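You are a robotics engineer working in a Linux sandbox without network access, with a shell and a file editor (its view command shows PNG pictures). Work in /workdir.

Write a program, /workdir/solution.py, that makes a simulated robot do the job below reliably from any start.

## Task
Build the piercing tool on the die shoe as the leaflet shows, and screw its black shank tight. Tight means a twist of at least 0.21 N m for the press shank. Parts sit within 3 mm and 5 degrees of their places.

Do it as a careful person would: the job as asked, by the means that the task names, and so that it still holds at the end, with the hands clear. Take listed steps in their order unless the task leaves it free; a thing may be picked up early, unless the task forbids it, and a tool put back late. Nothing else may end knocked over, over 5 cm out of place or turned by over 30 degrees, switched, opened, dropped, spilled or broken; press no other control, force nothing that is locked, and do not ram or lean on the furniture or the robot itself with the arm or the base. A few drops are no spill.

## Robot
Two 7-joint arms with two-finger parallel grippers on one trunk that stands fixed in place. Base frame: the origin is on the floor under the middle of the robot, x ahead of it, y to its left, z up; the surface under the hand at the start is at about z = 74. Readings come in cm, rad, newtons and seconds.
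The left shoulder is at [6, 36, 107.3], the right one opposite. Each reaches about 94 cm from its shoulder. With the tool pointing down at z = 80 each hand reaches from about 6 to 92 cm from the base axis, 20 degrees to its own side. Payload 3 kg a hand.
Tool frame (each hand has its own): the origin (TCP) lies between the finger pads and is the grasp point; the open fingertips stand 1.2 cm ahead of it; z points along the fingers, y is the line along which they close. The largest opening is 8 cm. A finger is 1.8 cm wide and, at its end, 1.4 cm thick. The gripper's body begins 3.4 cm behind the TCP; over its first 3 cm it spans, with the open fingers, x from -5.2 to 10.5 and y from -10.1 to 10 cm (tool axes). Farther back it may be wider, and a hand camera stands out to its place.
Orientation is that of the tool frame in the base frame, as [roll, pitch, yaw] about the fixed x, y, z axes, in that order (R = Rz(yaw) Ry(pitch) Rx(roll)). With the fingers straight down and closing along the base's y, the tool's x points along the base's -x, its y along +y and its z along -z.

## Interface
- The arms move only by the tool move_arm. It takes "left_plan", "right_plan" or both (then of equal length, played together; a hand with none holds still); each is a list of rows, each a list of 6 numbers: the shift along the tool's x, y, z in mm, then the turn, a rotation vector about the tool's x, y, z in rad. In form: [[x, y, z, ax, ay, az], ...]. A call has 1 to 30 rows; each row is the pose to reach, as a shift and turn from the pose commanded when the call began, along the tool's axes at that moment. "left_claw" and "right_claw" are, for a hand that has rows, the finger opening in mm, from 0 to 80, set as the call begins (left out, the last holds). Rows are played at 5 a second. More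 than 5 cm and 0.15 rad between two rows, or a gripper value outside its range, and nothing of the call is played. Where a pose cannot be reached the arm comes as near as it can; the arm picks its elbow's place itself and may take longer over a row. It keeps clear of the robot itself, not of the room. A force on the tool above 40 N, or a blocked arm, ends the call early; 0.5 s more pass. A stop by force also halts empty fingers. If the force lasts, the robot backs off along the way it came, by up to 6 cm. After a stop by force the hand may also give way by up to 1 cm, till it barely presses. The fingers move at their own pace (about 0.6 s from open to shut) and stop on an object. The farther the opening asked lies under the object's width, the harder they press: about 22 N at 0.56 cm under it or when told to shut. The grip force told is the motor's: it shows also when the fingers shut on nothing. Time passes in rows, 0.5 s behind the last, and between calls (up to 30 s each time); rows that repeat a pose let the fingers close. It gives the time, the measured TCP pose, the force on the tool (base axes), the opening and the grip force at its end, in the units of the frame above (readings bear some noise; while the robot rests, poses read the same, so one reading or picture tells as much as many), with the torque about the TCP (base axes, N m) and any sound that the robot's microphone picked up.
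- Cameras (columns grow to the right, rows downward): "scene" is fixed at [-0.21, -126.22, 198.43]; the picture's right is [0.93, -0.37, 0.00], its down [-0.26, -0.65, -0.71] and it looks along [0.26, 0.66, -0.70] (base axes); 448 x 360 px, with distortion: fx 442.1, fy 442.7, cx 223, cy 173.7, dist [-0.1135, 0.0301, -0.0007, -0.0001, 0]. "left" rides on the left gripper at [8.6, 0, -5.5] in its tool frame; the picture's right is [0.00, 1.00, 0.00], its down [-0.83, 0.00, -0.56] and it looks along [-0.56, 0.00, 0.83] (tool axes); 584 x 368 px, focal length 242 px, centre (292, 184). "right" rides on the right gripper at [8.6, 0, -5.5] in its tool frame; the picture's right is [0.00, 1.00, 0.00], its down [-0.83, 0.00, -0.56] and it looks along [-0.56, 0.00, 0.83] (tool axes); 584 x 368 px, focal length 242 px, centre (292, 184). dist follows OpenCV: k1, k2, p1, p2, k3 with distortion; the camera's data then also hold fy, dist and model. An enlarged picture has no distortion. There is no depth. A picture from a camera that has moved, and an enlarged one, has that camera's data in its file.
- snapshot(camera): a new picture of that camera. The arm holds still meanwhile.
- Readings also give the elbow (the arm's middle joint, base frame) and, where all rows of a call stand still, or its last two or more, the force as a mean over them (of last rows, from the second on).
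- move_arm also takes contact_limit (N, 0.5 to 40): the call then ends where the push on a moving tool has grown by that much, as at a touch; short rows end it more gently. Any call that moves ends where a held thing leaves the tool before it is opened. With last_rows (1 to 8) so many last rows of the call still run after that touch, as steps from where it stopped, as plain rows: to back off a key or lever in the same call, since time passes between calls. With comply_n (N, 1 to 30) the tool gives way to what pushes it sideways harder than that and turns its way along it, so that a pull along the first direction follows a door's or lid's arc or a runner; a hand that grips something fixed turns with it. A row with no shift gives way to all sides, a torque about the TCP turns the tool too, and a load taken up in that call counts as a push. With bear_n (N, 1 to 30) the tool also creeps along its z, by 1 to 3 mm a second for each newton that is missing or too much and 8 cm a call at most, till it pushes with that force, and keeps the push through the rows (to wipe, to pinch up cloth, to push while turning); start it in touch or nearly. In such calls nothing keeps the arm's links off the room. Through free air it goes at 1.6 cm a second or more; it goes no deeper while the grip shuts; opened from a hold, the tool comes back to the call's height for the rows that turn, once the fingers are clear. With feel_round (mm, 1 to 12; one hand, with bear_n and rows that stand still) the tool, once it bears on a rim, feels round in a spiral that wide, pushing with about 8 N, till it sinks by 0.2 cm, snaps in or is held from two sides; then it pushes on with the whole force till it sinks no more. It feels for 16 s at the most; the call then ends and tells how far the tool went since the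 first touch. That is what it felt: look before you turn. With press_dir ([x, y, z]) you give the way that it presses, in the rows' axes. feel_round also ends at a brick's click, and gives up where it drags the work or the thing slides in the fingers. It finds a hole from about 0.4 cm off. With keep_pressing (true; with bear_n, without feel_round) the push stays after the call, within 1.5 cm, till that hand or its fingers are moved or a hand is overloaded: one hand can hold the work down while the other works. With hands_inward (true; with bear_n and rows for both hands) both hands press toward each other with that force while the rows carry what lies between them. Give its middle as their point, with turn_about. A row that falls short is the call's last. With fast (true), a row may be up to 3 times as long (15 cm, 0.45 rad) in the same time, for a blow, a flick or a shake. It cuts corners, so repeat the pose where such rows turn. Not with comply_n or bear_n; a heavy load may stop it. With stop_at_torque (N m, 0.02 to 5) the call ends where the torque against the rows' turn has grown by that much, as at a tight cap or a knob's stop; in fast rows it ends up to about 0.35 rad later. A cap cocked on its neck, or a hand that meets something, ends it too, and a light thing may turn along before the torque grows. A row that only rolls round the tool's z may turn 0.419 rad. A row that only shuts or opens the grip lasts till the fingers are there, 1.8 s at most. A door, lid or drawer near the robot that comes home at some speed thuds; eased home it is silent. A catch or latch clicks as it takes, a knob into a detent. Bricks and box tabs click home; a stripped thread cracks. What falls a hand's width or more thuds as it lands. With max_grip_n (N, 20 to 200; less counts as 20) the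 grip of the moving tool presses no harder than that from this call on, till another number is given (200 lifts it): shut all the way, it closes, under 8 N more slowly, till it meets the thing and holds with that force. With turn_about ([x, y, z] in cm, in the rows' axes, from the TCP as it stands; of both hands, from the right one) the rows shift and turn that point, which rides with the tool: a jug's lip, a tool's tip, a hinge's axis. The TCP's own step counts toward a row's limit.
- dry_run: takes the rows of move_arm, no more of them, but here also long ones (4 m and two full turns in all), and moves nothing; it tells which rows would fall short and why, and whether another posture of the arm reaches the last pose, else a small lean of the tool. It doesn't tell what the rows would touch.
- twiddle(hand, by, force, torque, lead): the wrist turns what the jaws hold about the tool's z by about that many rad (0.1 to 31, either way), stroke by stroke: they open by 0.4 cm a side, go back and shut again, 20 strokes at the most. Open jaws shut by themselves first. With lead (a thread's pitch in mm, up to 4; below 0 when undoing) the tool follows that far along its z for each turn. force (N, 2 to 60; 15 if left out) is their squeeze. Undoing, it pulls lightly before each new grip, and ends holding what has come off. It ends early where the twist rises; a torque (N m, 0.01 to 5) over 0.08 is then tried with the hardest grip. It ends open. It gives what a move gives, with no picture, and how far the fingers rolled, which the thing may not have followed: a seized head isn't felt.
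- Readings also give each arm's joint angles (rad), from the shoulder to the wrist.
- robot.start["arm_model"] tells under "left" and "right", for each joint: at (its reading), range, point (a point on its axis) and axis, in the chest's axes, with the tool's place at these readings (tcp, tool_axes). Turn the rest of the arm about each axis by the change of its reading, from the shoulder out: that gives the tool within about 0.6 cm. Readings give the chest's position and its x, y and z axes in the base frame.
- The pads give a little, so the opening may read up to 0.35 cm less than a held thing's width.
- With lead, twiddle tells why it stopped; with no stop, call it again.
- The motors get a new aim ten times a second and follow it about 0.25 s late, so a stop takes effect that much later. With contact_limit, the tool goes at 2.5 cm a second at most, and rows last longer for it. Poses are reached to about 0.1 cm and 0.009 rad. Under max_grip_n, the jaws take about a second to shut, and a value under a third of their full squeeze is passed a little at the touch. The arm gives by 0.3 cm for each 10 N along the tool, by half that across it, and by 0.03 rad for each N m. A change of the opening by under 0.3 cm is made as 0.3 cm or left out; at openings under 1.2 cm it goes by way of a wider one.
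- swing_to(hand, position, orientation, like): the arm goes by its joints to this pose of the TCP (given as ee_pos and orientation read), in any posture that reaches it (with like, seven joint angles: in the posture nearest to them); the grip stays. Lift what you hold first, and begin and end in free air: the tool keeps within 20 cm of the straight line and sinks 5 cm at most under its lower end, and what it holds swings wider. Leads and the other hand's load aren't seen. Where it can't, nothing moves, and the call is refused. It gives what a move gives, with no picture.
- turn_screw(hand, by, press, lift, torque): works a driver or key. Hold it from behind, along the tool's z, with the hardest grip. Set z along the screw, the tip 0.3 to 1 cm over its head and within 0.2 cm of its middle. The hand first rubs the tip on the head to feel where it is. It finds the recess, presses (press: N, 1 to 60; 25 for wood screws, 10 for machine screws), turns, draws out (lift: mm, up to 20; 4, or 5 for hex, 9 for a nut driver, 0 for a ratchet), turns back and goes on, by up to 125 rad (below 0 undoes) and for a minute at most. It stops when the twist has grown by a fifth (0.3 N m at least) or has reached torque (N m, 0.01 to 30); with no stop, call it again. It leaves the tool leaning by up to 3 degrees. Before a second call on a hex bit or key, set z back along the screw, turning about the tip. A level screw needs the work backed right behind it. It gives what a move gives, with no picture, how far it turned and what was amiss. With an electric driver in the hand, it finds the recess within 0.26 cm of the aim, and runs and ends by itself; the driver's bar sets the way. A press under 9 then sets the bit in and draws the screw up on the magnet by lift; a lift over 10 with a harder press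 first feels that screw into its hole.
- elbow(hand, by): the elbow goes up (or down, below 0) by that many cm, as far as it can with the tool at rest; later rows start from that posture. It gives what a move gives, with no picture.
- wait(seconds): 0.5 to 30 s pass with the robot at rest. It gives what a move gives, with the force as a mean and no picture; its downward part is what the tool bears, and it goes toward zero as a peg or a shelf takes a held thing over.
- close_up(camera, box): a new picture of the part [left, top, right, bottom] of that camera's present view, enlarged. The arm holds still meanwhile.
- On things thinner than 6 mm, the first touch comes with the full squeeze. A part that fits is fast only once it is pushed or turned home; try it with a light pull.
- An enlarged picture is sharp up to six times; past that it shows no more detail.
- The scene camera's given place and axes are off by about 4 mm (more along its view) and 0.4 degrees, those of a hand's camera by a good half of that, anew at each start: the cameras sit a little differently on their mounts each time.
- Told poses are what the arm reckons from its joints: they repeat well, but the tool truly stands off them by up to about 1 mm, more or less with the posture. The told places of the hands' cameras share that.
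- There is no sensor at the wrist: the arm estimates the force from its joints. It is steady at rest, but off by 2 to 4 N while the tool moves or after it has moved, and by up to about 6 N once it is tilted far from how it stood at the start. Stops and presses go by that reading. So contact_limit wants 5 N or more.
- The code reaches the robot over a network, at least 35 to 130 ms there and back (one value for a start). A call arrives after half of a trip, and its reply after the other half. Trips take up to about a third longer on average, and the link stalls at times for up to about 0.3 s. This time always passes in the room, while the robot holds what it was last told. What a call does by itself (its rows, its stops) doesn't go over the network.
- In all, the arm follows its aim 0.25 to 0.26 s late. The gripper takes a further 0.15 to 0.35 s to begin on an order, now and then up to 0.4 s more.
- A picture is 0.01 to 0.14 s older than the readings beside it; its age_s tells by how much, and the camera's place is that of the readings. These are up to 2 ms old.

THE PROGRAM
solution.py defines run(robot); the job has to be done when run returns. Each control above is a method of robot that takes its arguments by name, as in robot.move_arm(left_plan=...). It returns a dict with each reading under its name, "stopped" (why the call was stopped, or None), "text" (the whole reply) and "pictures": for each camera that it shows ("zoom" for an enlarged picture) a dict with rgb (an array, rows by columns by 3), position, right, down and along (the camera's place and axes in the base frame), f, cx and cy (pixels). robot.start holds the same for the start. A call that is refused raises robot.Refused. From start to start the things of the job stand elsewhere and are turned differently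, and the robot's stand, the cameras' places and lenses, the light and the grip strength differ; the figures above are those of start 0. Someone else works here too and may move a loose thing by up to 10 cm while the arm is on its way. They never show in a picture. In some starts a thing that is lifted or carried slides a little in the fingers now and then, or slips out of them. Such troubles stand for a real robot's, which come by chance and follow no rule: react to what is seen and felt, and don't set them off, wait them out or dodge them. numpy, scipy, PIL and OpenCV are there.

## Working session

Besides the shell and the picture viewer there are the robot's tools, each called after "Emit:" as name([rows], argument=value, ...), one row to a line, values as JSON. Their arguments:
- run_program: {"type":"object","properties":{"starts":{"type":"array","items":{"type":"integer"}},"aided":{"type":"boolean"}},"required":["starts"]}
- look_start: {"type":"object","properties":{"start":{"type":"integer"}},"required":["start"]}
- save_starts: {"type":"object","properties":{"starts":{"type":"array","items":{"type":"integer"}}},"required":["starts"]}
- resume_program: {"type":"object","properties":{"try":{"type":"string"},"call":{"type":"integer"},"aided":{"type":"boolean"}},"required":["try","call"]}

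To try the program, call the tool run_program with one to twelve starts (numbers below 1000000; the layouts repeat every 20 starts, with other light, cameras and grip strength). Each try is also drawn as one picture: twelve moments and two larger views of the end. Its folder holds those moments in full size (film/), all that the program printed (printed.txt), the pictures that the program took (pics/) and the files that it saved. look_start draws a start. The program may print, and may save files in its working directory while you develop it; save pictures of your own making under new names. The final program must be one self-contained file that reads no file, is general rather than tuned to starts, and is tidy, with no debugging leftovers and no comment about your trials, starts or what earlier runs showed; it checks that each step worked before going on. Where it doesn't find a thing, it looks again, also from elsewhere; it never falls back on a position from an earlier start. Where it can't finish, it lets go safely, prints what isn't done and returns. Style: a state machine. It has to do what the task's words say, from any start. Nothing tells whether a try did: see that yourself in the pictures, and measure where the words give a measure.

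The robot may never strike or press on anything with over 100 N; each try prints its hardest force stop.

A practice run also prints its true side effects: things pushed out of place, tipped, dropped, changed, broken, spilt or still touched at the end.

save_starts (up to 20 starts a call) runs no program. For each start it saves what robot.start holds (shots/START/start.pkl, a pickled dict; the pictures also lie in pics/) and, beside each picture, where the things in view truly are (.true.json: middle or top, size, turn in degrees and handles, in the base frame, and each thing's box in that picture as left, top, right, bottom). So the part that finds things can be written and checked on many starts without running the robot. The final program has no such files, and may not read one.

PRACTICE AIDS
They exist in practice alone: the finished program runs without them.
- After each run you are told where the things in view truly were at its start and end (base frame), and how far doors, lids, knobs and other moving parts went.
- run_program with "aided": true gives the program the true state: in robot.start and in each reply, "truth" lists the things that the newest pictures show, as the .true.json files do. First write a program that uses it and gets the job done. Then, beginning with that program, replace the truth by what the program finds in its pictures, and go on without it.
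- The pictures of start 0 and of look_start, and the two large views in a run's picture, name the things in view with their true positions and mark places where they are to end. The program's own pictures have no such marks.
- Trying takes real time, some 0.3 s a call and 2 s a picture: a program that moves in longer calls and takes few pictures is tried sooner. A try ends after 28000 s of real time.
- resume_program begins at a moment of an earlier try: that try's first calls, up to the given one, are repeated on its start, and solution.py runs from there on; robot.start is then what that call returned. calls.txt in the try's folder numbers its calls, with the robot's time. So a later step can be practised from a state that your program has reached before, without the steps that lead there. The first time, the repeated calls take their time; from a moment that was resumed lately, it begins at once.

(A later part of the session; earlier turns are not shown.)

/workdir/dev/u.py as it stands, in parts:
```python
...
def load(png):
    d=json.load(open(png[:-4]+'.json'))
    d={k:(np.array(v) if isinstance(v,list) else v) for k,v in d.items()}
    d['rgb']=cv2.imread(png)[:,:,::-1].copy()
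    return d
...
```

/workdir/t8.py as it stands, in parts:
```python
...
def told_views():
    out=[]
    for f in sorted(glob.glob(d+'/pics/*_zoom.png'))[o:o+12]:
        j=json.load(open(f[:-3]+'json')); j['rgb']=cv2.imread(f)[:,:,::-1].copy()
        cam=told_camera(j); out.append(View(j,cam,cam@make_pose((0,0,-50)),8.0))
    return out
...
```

```bash
cd /workdir && sed -n 1560,1873p solution.py; ls runs/052_start137/pics | tail -12; tail -22 runs/052_start137/calls.txt
```

```text
                    grasp.aim = aim
                for hand in self.hands:
                    cost = grasp.cost + self.bench.effort(hand, grasp.pose) + 0.25 * (hand is not self.hand)
                    cost += sum(0.4 + np.allclose(pose, grasp.pose, atol=0.3) for other, pose in self.tried
                                if other is hand and norm((pose - grasp.pose)[:3, 3]) < 0.5)
                    if grasp.aim == SEAT:
                        cost += hand.strain(tool_pose(self.seat()[:3, 3]))
                    if cost < np.inf:
                        options.append((cost, hand, grasp))
        for _, hand, grasp in sorted(options, key=lambda option: option[0])[:200]:
            self.use(hand)
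            if self.reaches(self.lookout(grasp), shifted(grasp.pose, 4.5 * Z), grasp.pose):
                self.grasp = grasp
                self.tried.append((hand, grasp.pose))
                return True
        return False

    def lookout(self, grasp):
        """The pose over a grasp from which the part is first measured."""
        (x, y, z), (yaw, pitch, _) = grasp.pose[:3, 3], tool_angles(grasp.pose)
        return tool_pose((x, y, max(self.bench.top + 15, z + 7)), yaw, max(0, pitch))

    def approach(self):
        self.hand.set_fingers(self.grasp.opening)
        self.travel(self.lookout(self.grasp))
        self.measure(self.part, 1.0)
        return self.drag if self.grasp.aim == DRAG else self.take

    def drag(self):
        """Draws a part that no finger fits beside into the open, with the fingertips on its top."""
        hand, part, pose = self.hand, self.part, self.grasp.pose
        shift = self.bench.way_out(self.grasp)
        if shift is None:
            raise Setback(f"the {part.kind.name} is boxed in")
        self.go(shifted(pose, Z))
        hand.move(shifted(pose, -0.45 * Z), shift=0.25, settle=1)
        self.go(shifted(hand.aim, shift), shift=0.5)
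        part.pose = shifted(part.pose, shift)
        self.go(shifted(hand.aim, 3 * Z), raised_to(hand.aim, self.bench.top + 17.5), settle=1)
        return self.next_step

    def take(self):
        hand, part = self.hand, self.part
        self.go(shifted(self.grasp.pose, 4.5 * Z), settle=1)
        self.measure(part, 0.5)
        pose = self.grasp.pose
        self.go(shifted(pose, 3 * Z))
        self.go(pose, shift=0.5, contact_limit=12)
        hand.set_fingers(0, max_grip_n=20 if part.kind is SPRING else 200)
        self.grip = squared(part.kind, inverse(hand.pose @ spin(-self.grasp.skew)) @ part.pose)
        if not self.holding():
            raise Setback(f"the fingers missed the {part.kind.name}")
        self.go(shifted(hand.aim, 3.5 * Z), shift=0.8)
        return self.carry if self.grasp.aim == SEAT else self.put_down

    # ---- putting

    def let_go(self, slacks=(SLACK,)):
        hand = self.hand
        for slack in slacks:
            hand.set_fingers(self.grasp.width + slack)
        self.grip = None
        back = hand.pose @ make_pose(-2 * Z)
        self.go(back, raised_to(back, max(self.bench.top + 17.5, back[2, 3] + 4)), shift=2.5, settle=1)

    def put_down(self):
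        """Sets the part down where it can be taken well: upright if it was scooped up, else as it was."""
        hand, part = self.hand, self.part
        across = abs(self.grip[2, 2]) < 0.7
        if not across:      # a part held across shows the camera little but its end
            self.measure_grip()
        lying = across and self.grasp.aim != STAND
        if self.grasp.aim == STAND and self.grip[0, 2] < 0:
            self.grip = self.grip @ part.kind.reversal
        for pose in self.best_spots(lying) + [part.pose] * (self.grasp.aim == MOVE):
            tool = self.setting_down(pose)
            if self.reaches(tool):
                self.tried.append((hand, tool))
                self.travel(shifted(tool, 1.2 * Z))
                hand.move(shifted(tool, -0.18 * Z), shift=0.25, contact_limit=8)
                part.pose = pose
                self.let_go((SLACK, SLACK + 1.0) if lying else (SLACK,))
                return self.next_step
        raise Setback(f"there is no room to put the {part.kind.name} down")

    def best_spots(self, lying):
        """Poses on the table for the held part, by how well it can be set down there and taken up again."""
        hand, kind, bench = self.hand, self.part.kind, self.bench
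        options = []
        for cost, pose in bench.spots(self.part, lying):
            cost += sum(0.5 for _, before in self.tried if norm((pose - before)[:2, 3]) < 8)
            again = tool_pose(pose[:3, 3], heading(-pose[:3, 2]), SCOOP)
            foreseen = lying and min(other.strain(again) for other in self.hands)
            options.append((cost + hand.strain(pose @ inverse(self.grip)) + foreseen, cost, pose))
        things, rated = self.others + bench.finished_tool(kind), []
        for _, cost, pose in sorted(options, key=lambda option: option[0])[:600]:
            tool = self.setting_down(pose)
            cost += bench.crowding(tool, self.grasp.width + SLACK, self.others, 0.8) + bench.effort(hand, tool)
            if cost < np.inf:
                later = bench.free_grasps(Thing(kind, pose), things, useful_grasps)
                again = min([grasp.cost + bench.effort(other, grasp.pose)
                             for grasp, other in product(later, self.hands) if grasp.aim != MOVE] + [9])
                rated.append((cost + again, cost + again < 3, pose))
            if sum(good for _, good, _ in rated) == 25:
                break
        return [pose for *_, pose in sorted(rated, key=lambda option: option[0])[:60]]

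    def setting_down(self, pose):
        """The tool pose that sets the held part down there; a short part is left to settle by itself."""
        tool = pose @ inverse(self.grip)
        if apply(tool, gripper_skin(4.0))[:, 2].min() < self.bench.top + 0.3 and tool_angles(tool)[1] > 0.9:
            tool = tool_pose(tool[:3, 3], tool_angles(tool)[0], 0.87)
        return shifted(tool, max(0, self.bench.top + 0.15 - apply(tool, gripper_skin(4.0))[:, 2].min()) * Z)

    def seat(self):
        """Where the part of the present step belongs."""
        kind, x = self.steps[0]
        seat = self.bench.seat(kind, x)
        if kind in (PUNCH, SHANK):
            seat[:2, 3] += (self.bench.all_of(HOLDER)[0].pose - self.bench.shoe.pose)[:2, 3]
        return seat

    def home(self):
        """The tool pose in which the held part sits in its seat."""
        return self.seat() @ spin(self.spin) @ inverse(self.grip)

    def entry(self):
        """The tool pose in which the held part first meets its hole or pillar."""
        return shifted(self.home(), (self.part.kind.entry - self.part.kind.seat) * Z)

    def carry(self):
        hand, kind, bench = self.hand, self.part.kind, self.bench
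        options = []
        for self.spin in np.arange(24) * np.pi / 12 if kind.round else (0, np.pi):
            pose = bench.lowest_clear(self.home(), kind, self.others)
            cost = bench.crowding(pose, kind.width + SLACK, self.others, 0.2) + hand.strain(pose) + pose[2, 3]
            if cost < np.inf and abs(tool_angles(pose)[1]) < 0.25:
                options.append((cost + 0.3 * abs(tool_angles(pose)[0]), self.spin, pose))
        for _, self.spin, pose in sorted(options, key=lambda option: option[0]):
            over = shifted(self.entry(), 2.0 * Z)
            if self.reaches(over, pose):
                self.travel(over)
                return self.line_up
        return self.put_down

    def line_up(self):
        """Brings the part just over its hole or pillar."""
        before = self.grip
        if not self.measure_grip():
            raise Setback(f"the {self.part.kind.name} is not seen in the fingers")
        slide = as_step(self.grip @ inverse(before))
        if norm(slide[:3]) > 0.5 or norm(slide[3:]) > 0.06:
            self.setbacks.append(f"the {self.part.kind.name} slides in the fingers")
            return self.carry
        self.go(shifted(self.entry(), 1.1 * Z))
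        self.go(shifted(self.entry(), 0.4 * Z))
        return self.set_on if self.part.kind is SHANK else self.insert

    def depth(self, pose):
        """How far the part of the present step, in this pose, is in its hole or on its pillar."""
        kind = self.part.kind
        return self.seat()[2, 3] + kind.entry - kind.seat - pose[2, 3]

    def engaged(self, pose):
        """Whether a part with a tight fit stands straight and deep enough to be pressed home."""
        return pose[2, 2] > np.cos(0.08) and self.depth(pose) > {BUTTON: 0.42, PILLAR: 1.2}.get(self.part.kind, np.inf)

    def insert(self):
        hand, part = self.hand, self.part
        end = self.bench.lowest_clear(self.home(), part.kind, self.others)
        push = {BUTTON: 8, SPRING: 18}.get(part.kind, 12)       # the pillar has to widen a squeezed spring
        hand.move(end, shift=0.2 if part.kind is BUTTON else 0.35, contact_limit=push)
        held = hand.pose @ self.grip
        if part.kind is BUTTON and self.depth(held) > 0.05 and not self.engaged(held):      # caught on its chamfer
            hand.command([hand.aim] * 2, bear_n=14, feel_round=2)
            held = hand.pose @ self.grip
        if not self.holding():
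            raise Setback(f"the {part.kind.name} slipped out")
        tight, short = self.engaged(held), hand.pose[2, 3] - end[2, 3]
        if not tight and (short > 0.4 or part.kind is BUTTON):
            return self.back_off
        part.pose = self.seat()
        self.let_go()
        return self.press if part.kind is BUTTON or tight and held[2, 3] > part.pose[2, 3] + 0.1 else self.check

    def back_off(self):
        """Lifts a part that did not go in, to line it up anew; every other time it is gripped anew, too."""
        self.go(raised_to(self.hand.aim, self.entry()[2, 3] + 2.0), shift=0.8, settle=1)
        self.setbacks.append(f"the {self.part.kind.name} does not go in")
        return self.line_up if len(self.setbacks) % 3 else self.put_down

    def press(self):
        """Pushes a tight part home with the shut fingertips, slowly, since it creeps in."""
        hand, part = self.hand, self.part
        top = apply(self.seat(), part.kind.shape.height * Z)
        home = tool_pose(top + FINGERTIP * Z, tool_angles(hand.aim)[0])
        hand.set_fingers(0)
        self.travel(shifted(home, 1.5 * Z))
        hand.move(shifted(home, 0.3 * Z), shift=0.15, settle=2)
        for _ in range(16):
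            force, short = np.array(hand.read("ft_force")), hand.pose[2, 3] - home[2, 3]
            if norm(force) > (20 if short < 0.08 else 34) or short < -0.4 or hand.reading["stopped"]:
                break
            yielding = 0.012 * (force - np.clip(force, -3, 3))[:2]
            hand.move(shifted(hand.aim, np.r_[yielding, -0.18 if short > 0.25 and force[2] < 25 else -0.12]), settle=3)
        self.go(shifted(home, 2 * Z), raised_to(home, max(self.bench.top + 17.5, home[2, 3] + 4)), settle=1)
        hand.set_fingers(part.kind.width + SLACK)
        if abs(short) > 0.2:
            raise Setback(f"the {part.kind.name} could not be pressed home")
        return self.check

    def height_over_seat(self):
        """Looks for the part in or over its seat and updates its pose."""
        part = self.part
        seat = Thing(part.kind, self.seat())
        sighting = Sighting(seat, self.look_at(seat), self.others).search([Z], 2.0).search([X, Y, Z], 0.15)
        sighting.refine([0.05, 0.05, 0.2, 0.01, 0.01, 0.005 * (not part.kind.round)])
        if sighting.score < SEEN:
            raise Setback(f"the {part.kind.name} is not in its place")
        part.pose = sighting.pose
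        return part.pose[2, 3] - seat.pose[2, 3]

    def check(self):
        if self.height_over_seat() > 0.3:
            raise Setback(f"the {self.part.kind.name} is not home")
        self.part.built_in = True
        self.steps.pop(0)
        self.setbacks, self.tried = [], []
        return self.next_step

    # ---- screwing

    def set_on(self):
        """Sets the shank on its stud."""
        hand, entry = self.hand, self.entry()
        hand.move(shifted(entry, -1.3 * Z), shift=0.15, contact_limit=7)
        if entry[2, 3] - hand.pose[2, 3] < 0.3 or not self.holding():
            return self.back_off
        self.part.pose = raised_to(self.seat(), (hand.pose @ self.grip)[2, 3])
        return self.screw

    def straddle(self):
        """Puts the open fingers round the shank on its stud, with the tool's axis along the thread."""
        hand = self.hand
        pose = tool_pose(np.r_[self.seat()[:2, 3], self.part.pose[2, 3] + SHANK.grip], tool_angles(hand.aim)[0])
        hand.set_fingers(SHANK.width + SPARE)
        self.grip = None
        if norm((pose - hand.pose)[:3, 3]) > 2:
            self.travel(shifted(pose, 3 * Z))
        self.go(pose, shift=0.5, contact_limit=12, settle=1)

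    def twiddle(self, way, torque):
        """Turns the shank in or out; returns the twist at which that ended, 0 if it still ran freely."""
        hand = self.hand
        hand.note(self.robot.twiddle(hand=hand.side, by=31 * way, force=22, torque=torque, lead=THREAD_PITCH * way))
        if "rose to the torque" in hand.reading["text"]:
            return torque
        slip = re.search(r"at about ([0-9.]+) N m", hand.reading["text"])
        return float(slip[1]) if slip else 0.0

    def screw(self):
        """Turns the shank in until the twist has been felt twice."""
        self.straddle()
        felt = 0
        for _ in range(6):
            felt += felt < 2 and self.twiddle(1, TWIST) > TIGHT
        self.let_go()
        if self.height_over_seat() > 0.3 and felt:
            return self.unscrew
        if felt < 2:
            raise Setback("the press shank did not get tight")
        return self.check

    def unscrew(self):
        """Takes a shank off again that jammed before it was home."""
        self.straddle()
        self.grip = inverse(tool_pose(SHANK.grip * Z))
        for _ in range(4):
            if not self.holding():
                self.twiddle(-1, 2 * TWIST)
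        self.go(shifted(self.hand.aim, 1.5 * Z), shift=0.5, contact_limit=10)
        raise Setback("the press shank jammed on its thread")

    # ---- when something goes wrong

    def recover(self):
        """Gets the hand clear and takes a fresh look round the place where it was."""
        hand, bench = self.hand, self.bench
        if any(other.shoe is None for other in self.hands):
            return self.survey
        if self.holding():
            hand.move(shifted(hand.aim, 1.5 * Z), shift=1.0)
            return self.put_down
        if self.grasp:
            hand.set_fingers(max(hand.opening, self.grasp.opening))
            bench.things = [thing for thing in bench.things if thing is not self.part or thing.built_in]
            self.lost = self.part if self.grip is None else Thing(self.part.kind, hand.pose @ self.grip)
        self.grasp = self.grip = None
        self.shots = self.look_round(hand.pose[:3, 3])
        return self.find_parts

    def give_up(self):
        print("Not done:", ", ".join(kind.name for kind, _ in self.steps), "-", self.setbacks[-1])
        if self.holding():
            self.hand.move(raised_to(self.hand.aim, self.bench.top + 1.5), shift=0.4, contact_limit=8)
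            self.let_go()
        return self.finish

    def finish(self):
        self.park(self.hand)


def run(robot):
    Job(robot).run()
449_zoom.json
449_zoom.png
465_zoom.json
465_zoom.png
467_zoom.json
467_zoom.png
474_zoom.json
474_zoom.png
488_zoom.json
488_zoom.png
489_zoom.json
489_zoom.png
424 716.8 s close_up
425 717.6 s move_arm
426 719.6 s move_arm
427 720.6 s move_arm
428 722.2 s move_arm
429 722.7 s dry_run
430 727.6 s move_arm
431 727.7 s close_up
432 728.8 s move_arm
433 729.5 s move_arm
434 732.9 s move_arm
435 734.0 s move_arm
436 735.0 s move_arm
437 798.2 s twiddle
438 832.4 s twiddle
439 844.2 s twiddle
440 845.3 s move_arm
441 846.7 s move_arm
442 846.8 s close_up
443 847.1 s close_up
444 852.9 s move_arm
445 854.7 s swing_to
```

```bash
cd /workdir && cat runs/052_start137/pics/449_zoom.json; echo; ls runs/052_start137/pics/*.png | wc -l; grep -c close_up runs/052_start137/calls.txt; ls runs/052_start137/pics | grep -v zoom | head; python3 - <<'E'
import json,glob,os,re
for s in range(130,140):
    d=f'runs/052_start{s}'
    calls=[l.split() for l in open(d+'/calls.txt')]
    cu=[c for c in calls if c[3]=='close_up']
    js=sorted(glob.glob(d+'/pics/*_zoom.json'))
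    print(s,len(cu),len(js))
E
```

```text
{"position": [25.69, 16.0, 80.24], "right": [-0.3777, 0.9259, 0.0017], "down": [0.3761, 0.1518, 0.914], "along": [0.8461, 0.3459, -0.4055], "f": 720.6, "cx": 305.5, "cy": 170.0, "age_s": 0.026}
112
109
000_left.json
000_left.png
000_right.json
000_right.png
000_scene.json
000_scene.png
130 124 124
131 111 111
132 122 122
133 116 116
134 118 118
135 108 108
136 123 123
137 109 109
138 116 116
139 116 116
```

```bash
cd /workdir && python3 - <<'E'
import json,glob,os,re
for s in range(130,140):
    d=f'runs/052_start{s}'
    calls=[l.split() for l in open(d+'/calls.txt')]
    cu=[c for c in calls if c[3]=='close_up']
    js=sorted(glob.glob(d+'/pics/*_zoom.json'))
    groups=[]
    for i,(c,j) in enumerate(zip(cu,js)):
        m=json.load(open(j))
        if m['position'][2]>107.5 and i>=32:
            if groups and i-groups[-1][-1][0]==1: groups[-1].append((i,c[1],os.path.basename(j)[:3],m['position']))
            else: groups.append([(i,c[1],os.path.basename(j)[:3],m['position'])])
    print(s,[(g[0][1],g[0][2],len(g)) for g in groups])
E
```

```text
130 [('111.4', '076', 9), ('185.7', '121', 6)]
131 [('121.1', '078', 9)]
132 [('120.5', '078', 15)]
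133 [('123.6', '077', 9), ('426.4', '308', 3)]
134 [('125.8', '078', 9)]
135 [('114.9', '076', 6)]
136 [('128.4', '079', 15)]
137 [('116.2', '076', 6)]
138 [('126.7', '078', 6), ('295.5', '209', 3), ('459.0', '336', 3)]
139 [('120.3', '077', 12)]
```

```bash
cd /workdir && python3 - <<'E'
import json,glob,os,cv2,numpy as np
ev=[(130,'121'),(133,'308'),(138,'209'),(138,'336')]
rows=[]
for s,n in ev:
    d=f'runs/052_start{s}'
    calls=[l.split() for l in open(d+'/calls.txt')]
    cu=[c for c in calls if c[3]=='close_up']
    js=sorted(glob.glob(d+'/pics/*_zoom.png'))
    i=[os.path.basename(j)[:3] for j in js].index(n)
    row=[]
    for k in range(i-3,i+5):
        im=cv2.imread(js[k]); h,w=im.shape[:2]; f=min(240/w,220/h)
        im=cv2.resize(im,None,fx=f,fy=f,interpolation=cv2.INTER_AREA)
        t=np.zeros((235,242,3),np.uint8); t[15:15+im.shape[0],:im.shape[1]]=im
        cv2.putText(t,f'{s} #{cu[k][0]} {cu[k][1]}s',(2,12),0,0.45,(0,255,255),1)
        row.append(t)
    rows.append(np.hstack(row))
    c=int(cu[i][0])
    print(s,' | '.join(f'{x[0]} {x[1]} {x[3]}' for x in calls[c-14:c+1]))
cv2.imwrite('dev/ev052.png',np.vstack(rows))
E
```

```text
130 89 170.4 close_up | 90 171.7 move_arm | 91 171.7 close_up | 92 172.6 move_arm | 93 174.3 move_arm | 94 175.5 move_arm | 95 177.0 move_arm | 96 177.4 dry_run | 97 179.6 move_arm | 98 180.8 move_arm | 99 182.3 move_arm | 100 183.5 move_arm | 101 185.7 move_arm | 102 185.7 close_up | 103 187.3 move_arm
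133 262 407.3 close_up | 263 407.4 close_up | 264 408.1 dry_run | 265 409.3 move_arm | 266 412.7 move_arm | 267 412.8 close_up | 268 414.0 move_arm | 269 414.1 close_up | 270 414.9 move_arm | 271 420.1 move_arm | 272 420.8 move_arm | 273 422.2 move_arm | 274 426.3 move_arm | 275 426.4 close_up | 276 427.9 move_arm
138 168 277.6 move_arm | 169 282.3 move_arm | 170 282.4 close_up | 171 283.4 move_arm | 172 283.5 close_up | 173 284.4 move_arm | 174 286.2 move_arm | 175 287.5 move_arm | 176 289.1 move_arm | 177 290.3 move_arm | 178 291.5 move_arm | 179 293.1 move_arm | 180 295.4 move_arm | 181 295.5 close_up | 182 297.1 move_arm
138 287 441.8 close_up | 288 443.1 move_arm | 289 443.5 close_up | 290 444.4 move_arm | 291 446.3 move_arm | 292 448.4 move_arm | 293 450.0 move_arm | 294 450.6 dry_run | 295 453.4 move_arm | 296 455.0 move_arm | 297 455.9 move_arm | 298 456.9 move_arm | 299 458.9 move_arm | 300 459.0 close_up | 301 460.6 move_arm
```

View /workdir/dev/ev052.png

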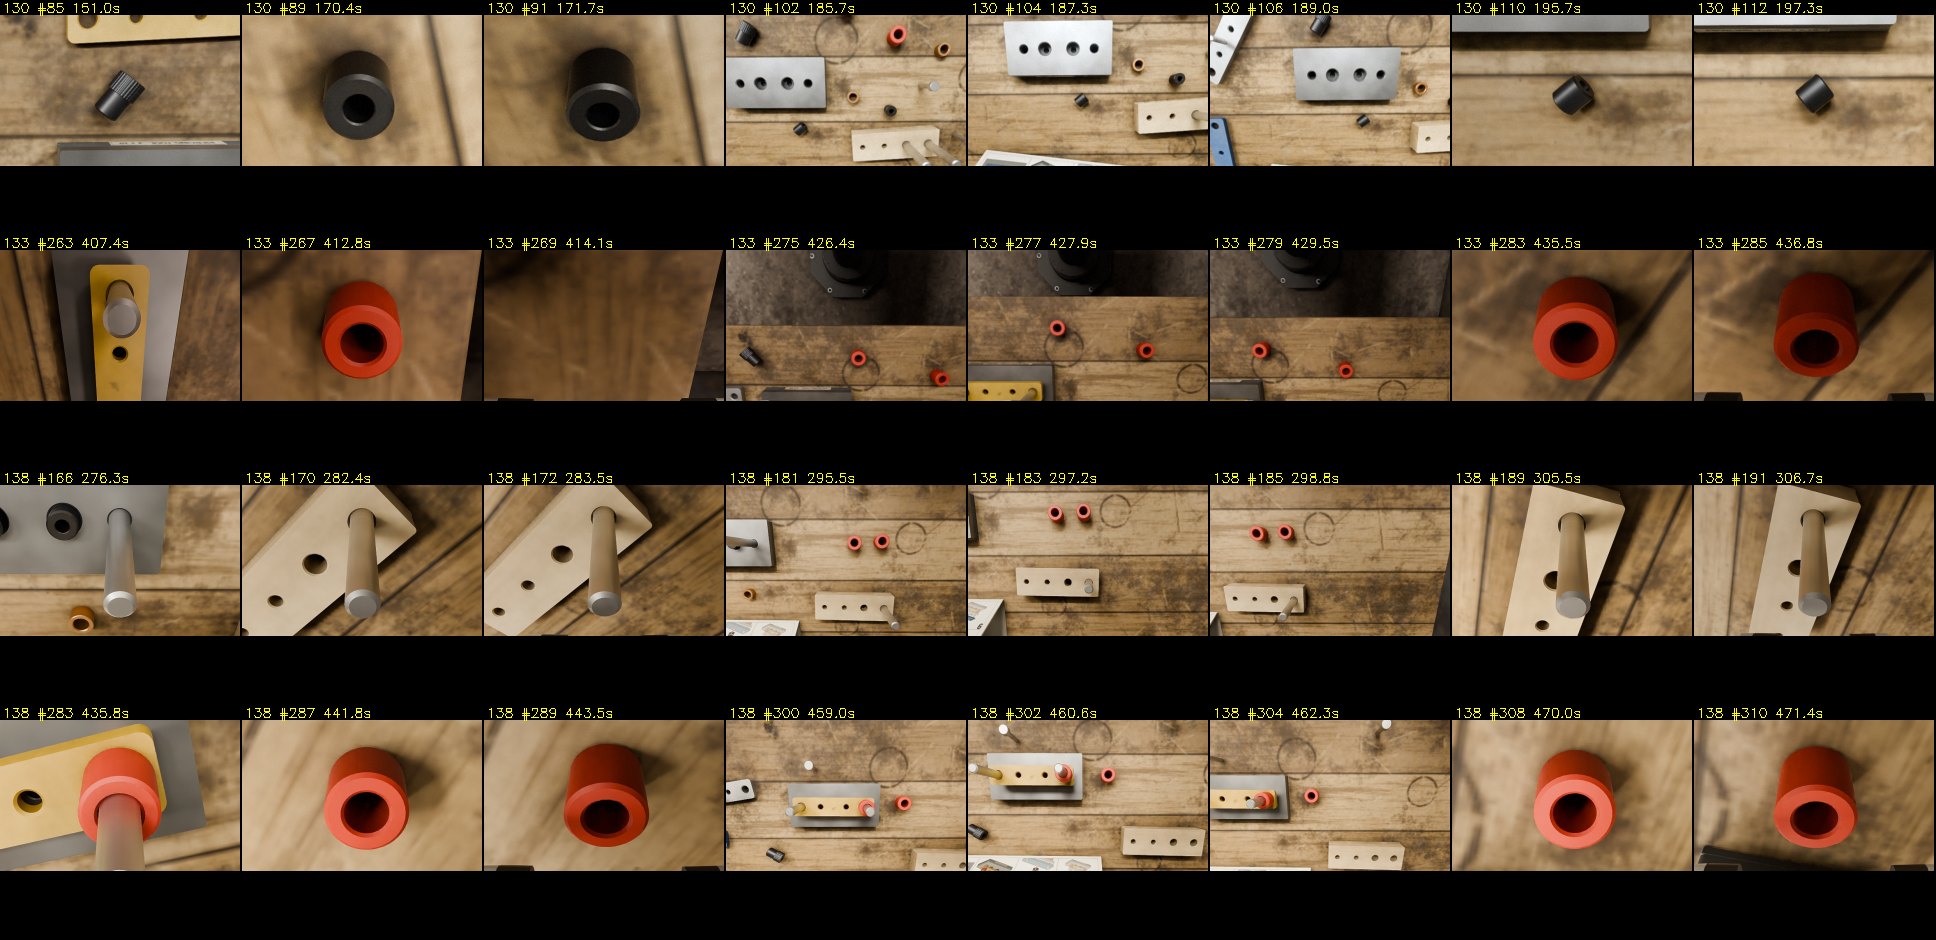

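```bash
cd /workdir && cat > dev/checks.py <<'E'
import json,glob,os,cv2,sys,numpy as np
run=sys.argv[1]; rows=[]
for d in sorted(glob.glob(f'runs/{run}_start*')):
    calls=[l.split() for l in open(d+'/calls.txt')]
    names=[c[3] for c in calls]
    idx=[i for i,n in enumerate(names) if n=='close_up']
    js=sorted(glob.glob(d+'/pics/*_zoom.png'))
    row=[]
    for k,i in enumerate(idx):
        nxt=names[i+1:i+3]
        m=json.load(open(js[k][:-3]+'json'))
        if k>=32 and m['position'][2]<107.5 and (nxt[0]=='dry_run' or nxt==['move_arm','swing_to']):
            im=cv2.imread(js[k]); h,w=im.shape[:2]; f=min(118/w,125/h)
            im=cv2.resize(im,None,fx=f,fy=f,interpolation=cv2.INTER_AREA)
            t=np.zeros((138,120,3),np.uint8); t[12:12+im.shape[0],:im.shape[1]]=im
            cv2.putText(t,f'{d[-3:]} {calls[i][1]}',(2,10),0,0.35,(0,255,255),1)
            row.append(t)
    rows.append(row)
n=max(map(len,rows))
cv2.imwrite(f'dev/checks{run}.png',np.vstack([np.hstack(r+[np.zeros((138,120,3),np.uint8)]*(n-len(r))) for r in rows]))
print([len(r) for r in rows])
E
python3 dev/checks.py 052
```

```text
[11, 13, 10, 12, 13, 13, 13, 12, 12, 11]
```

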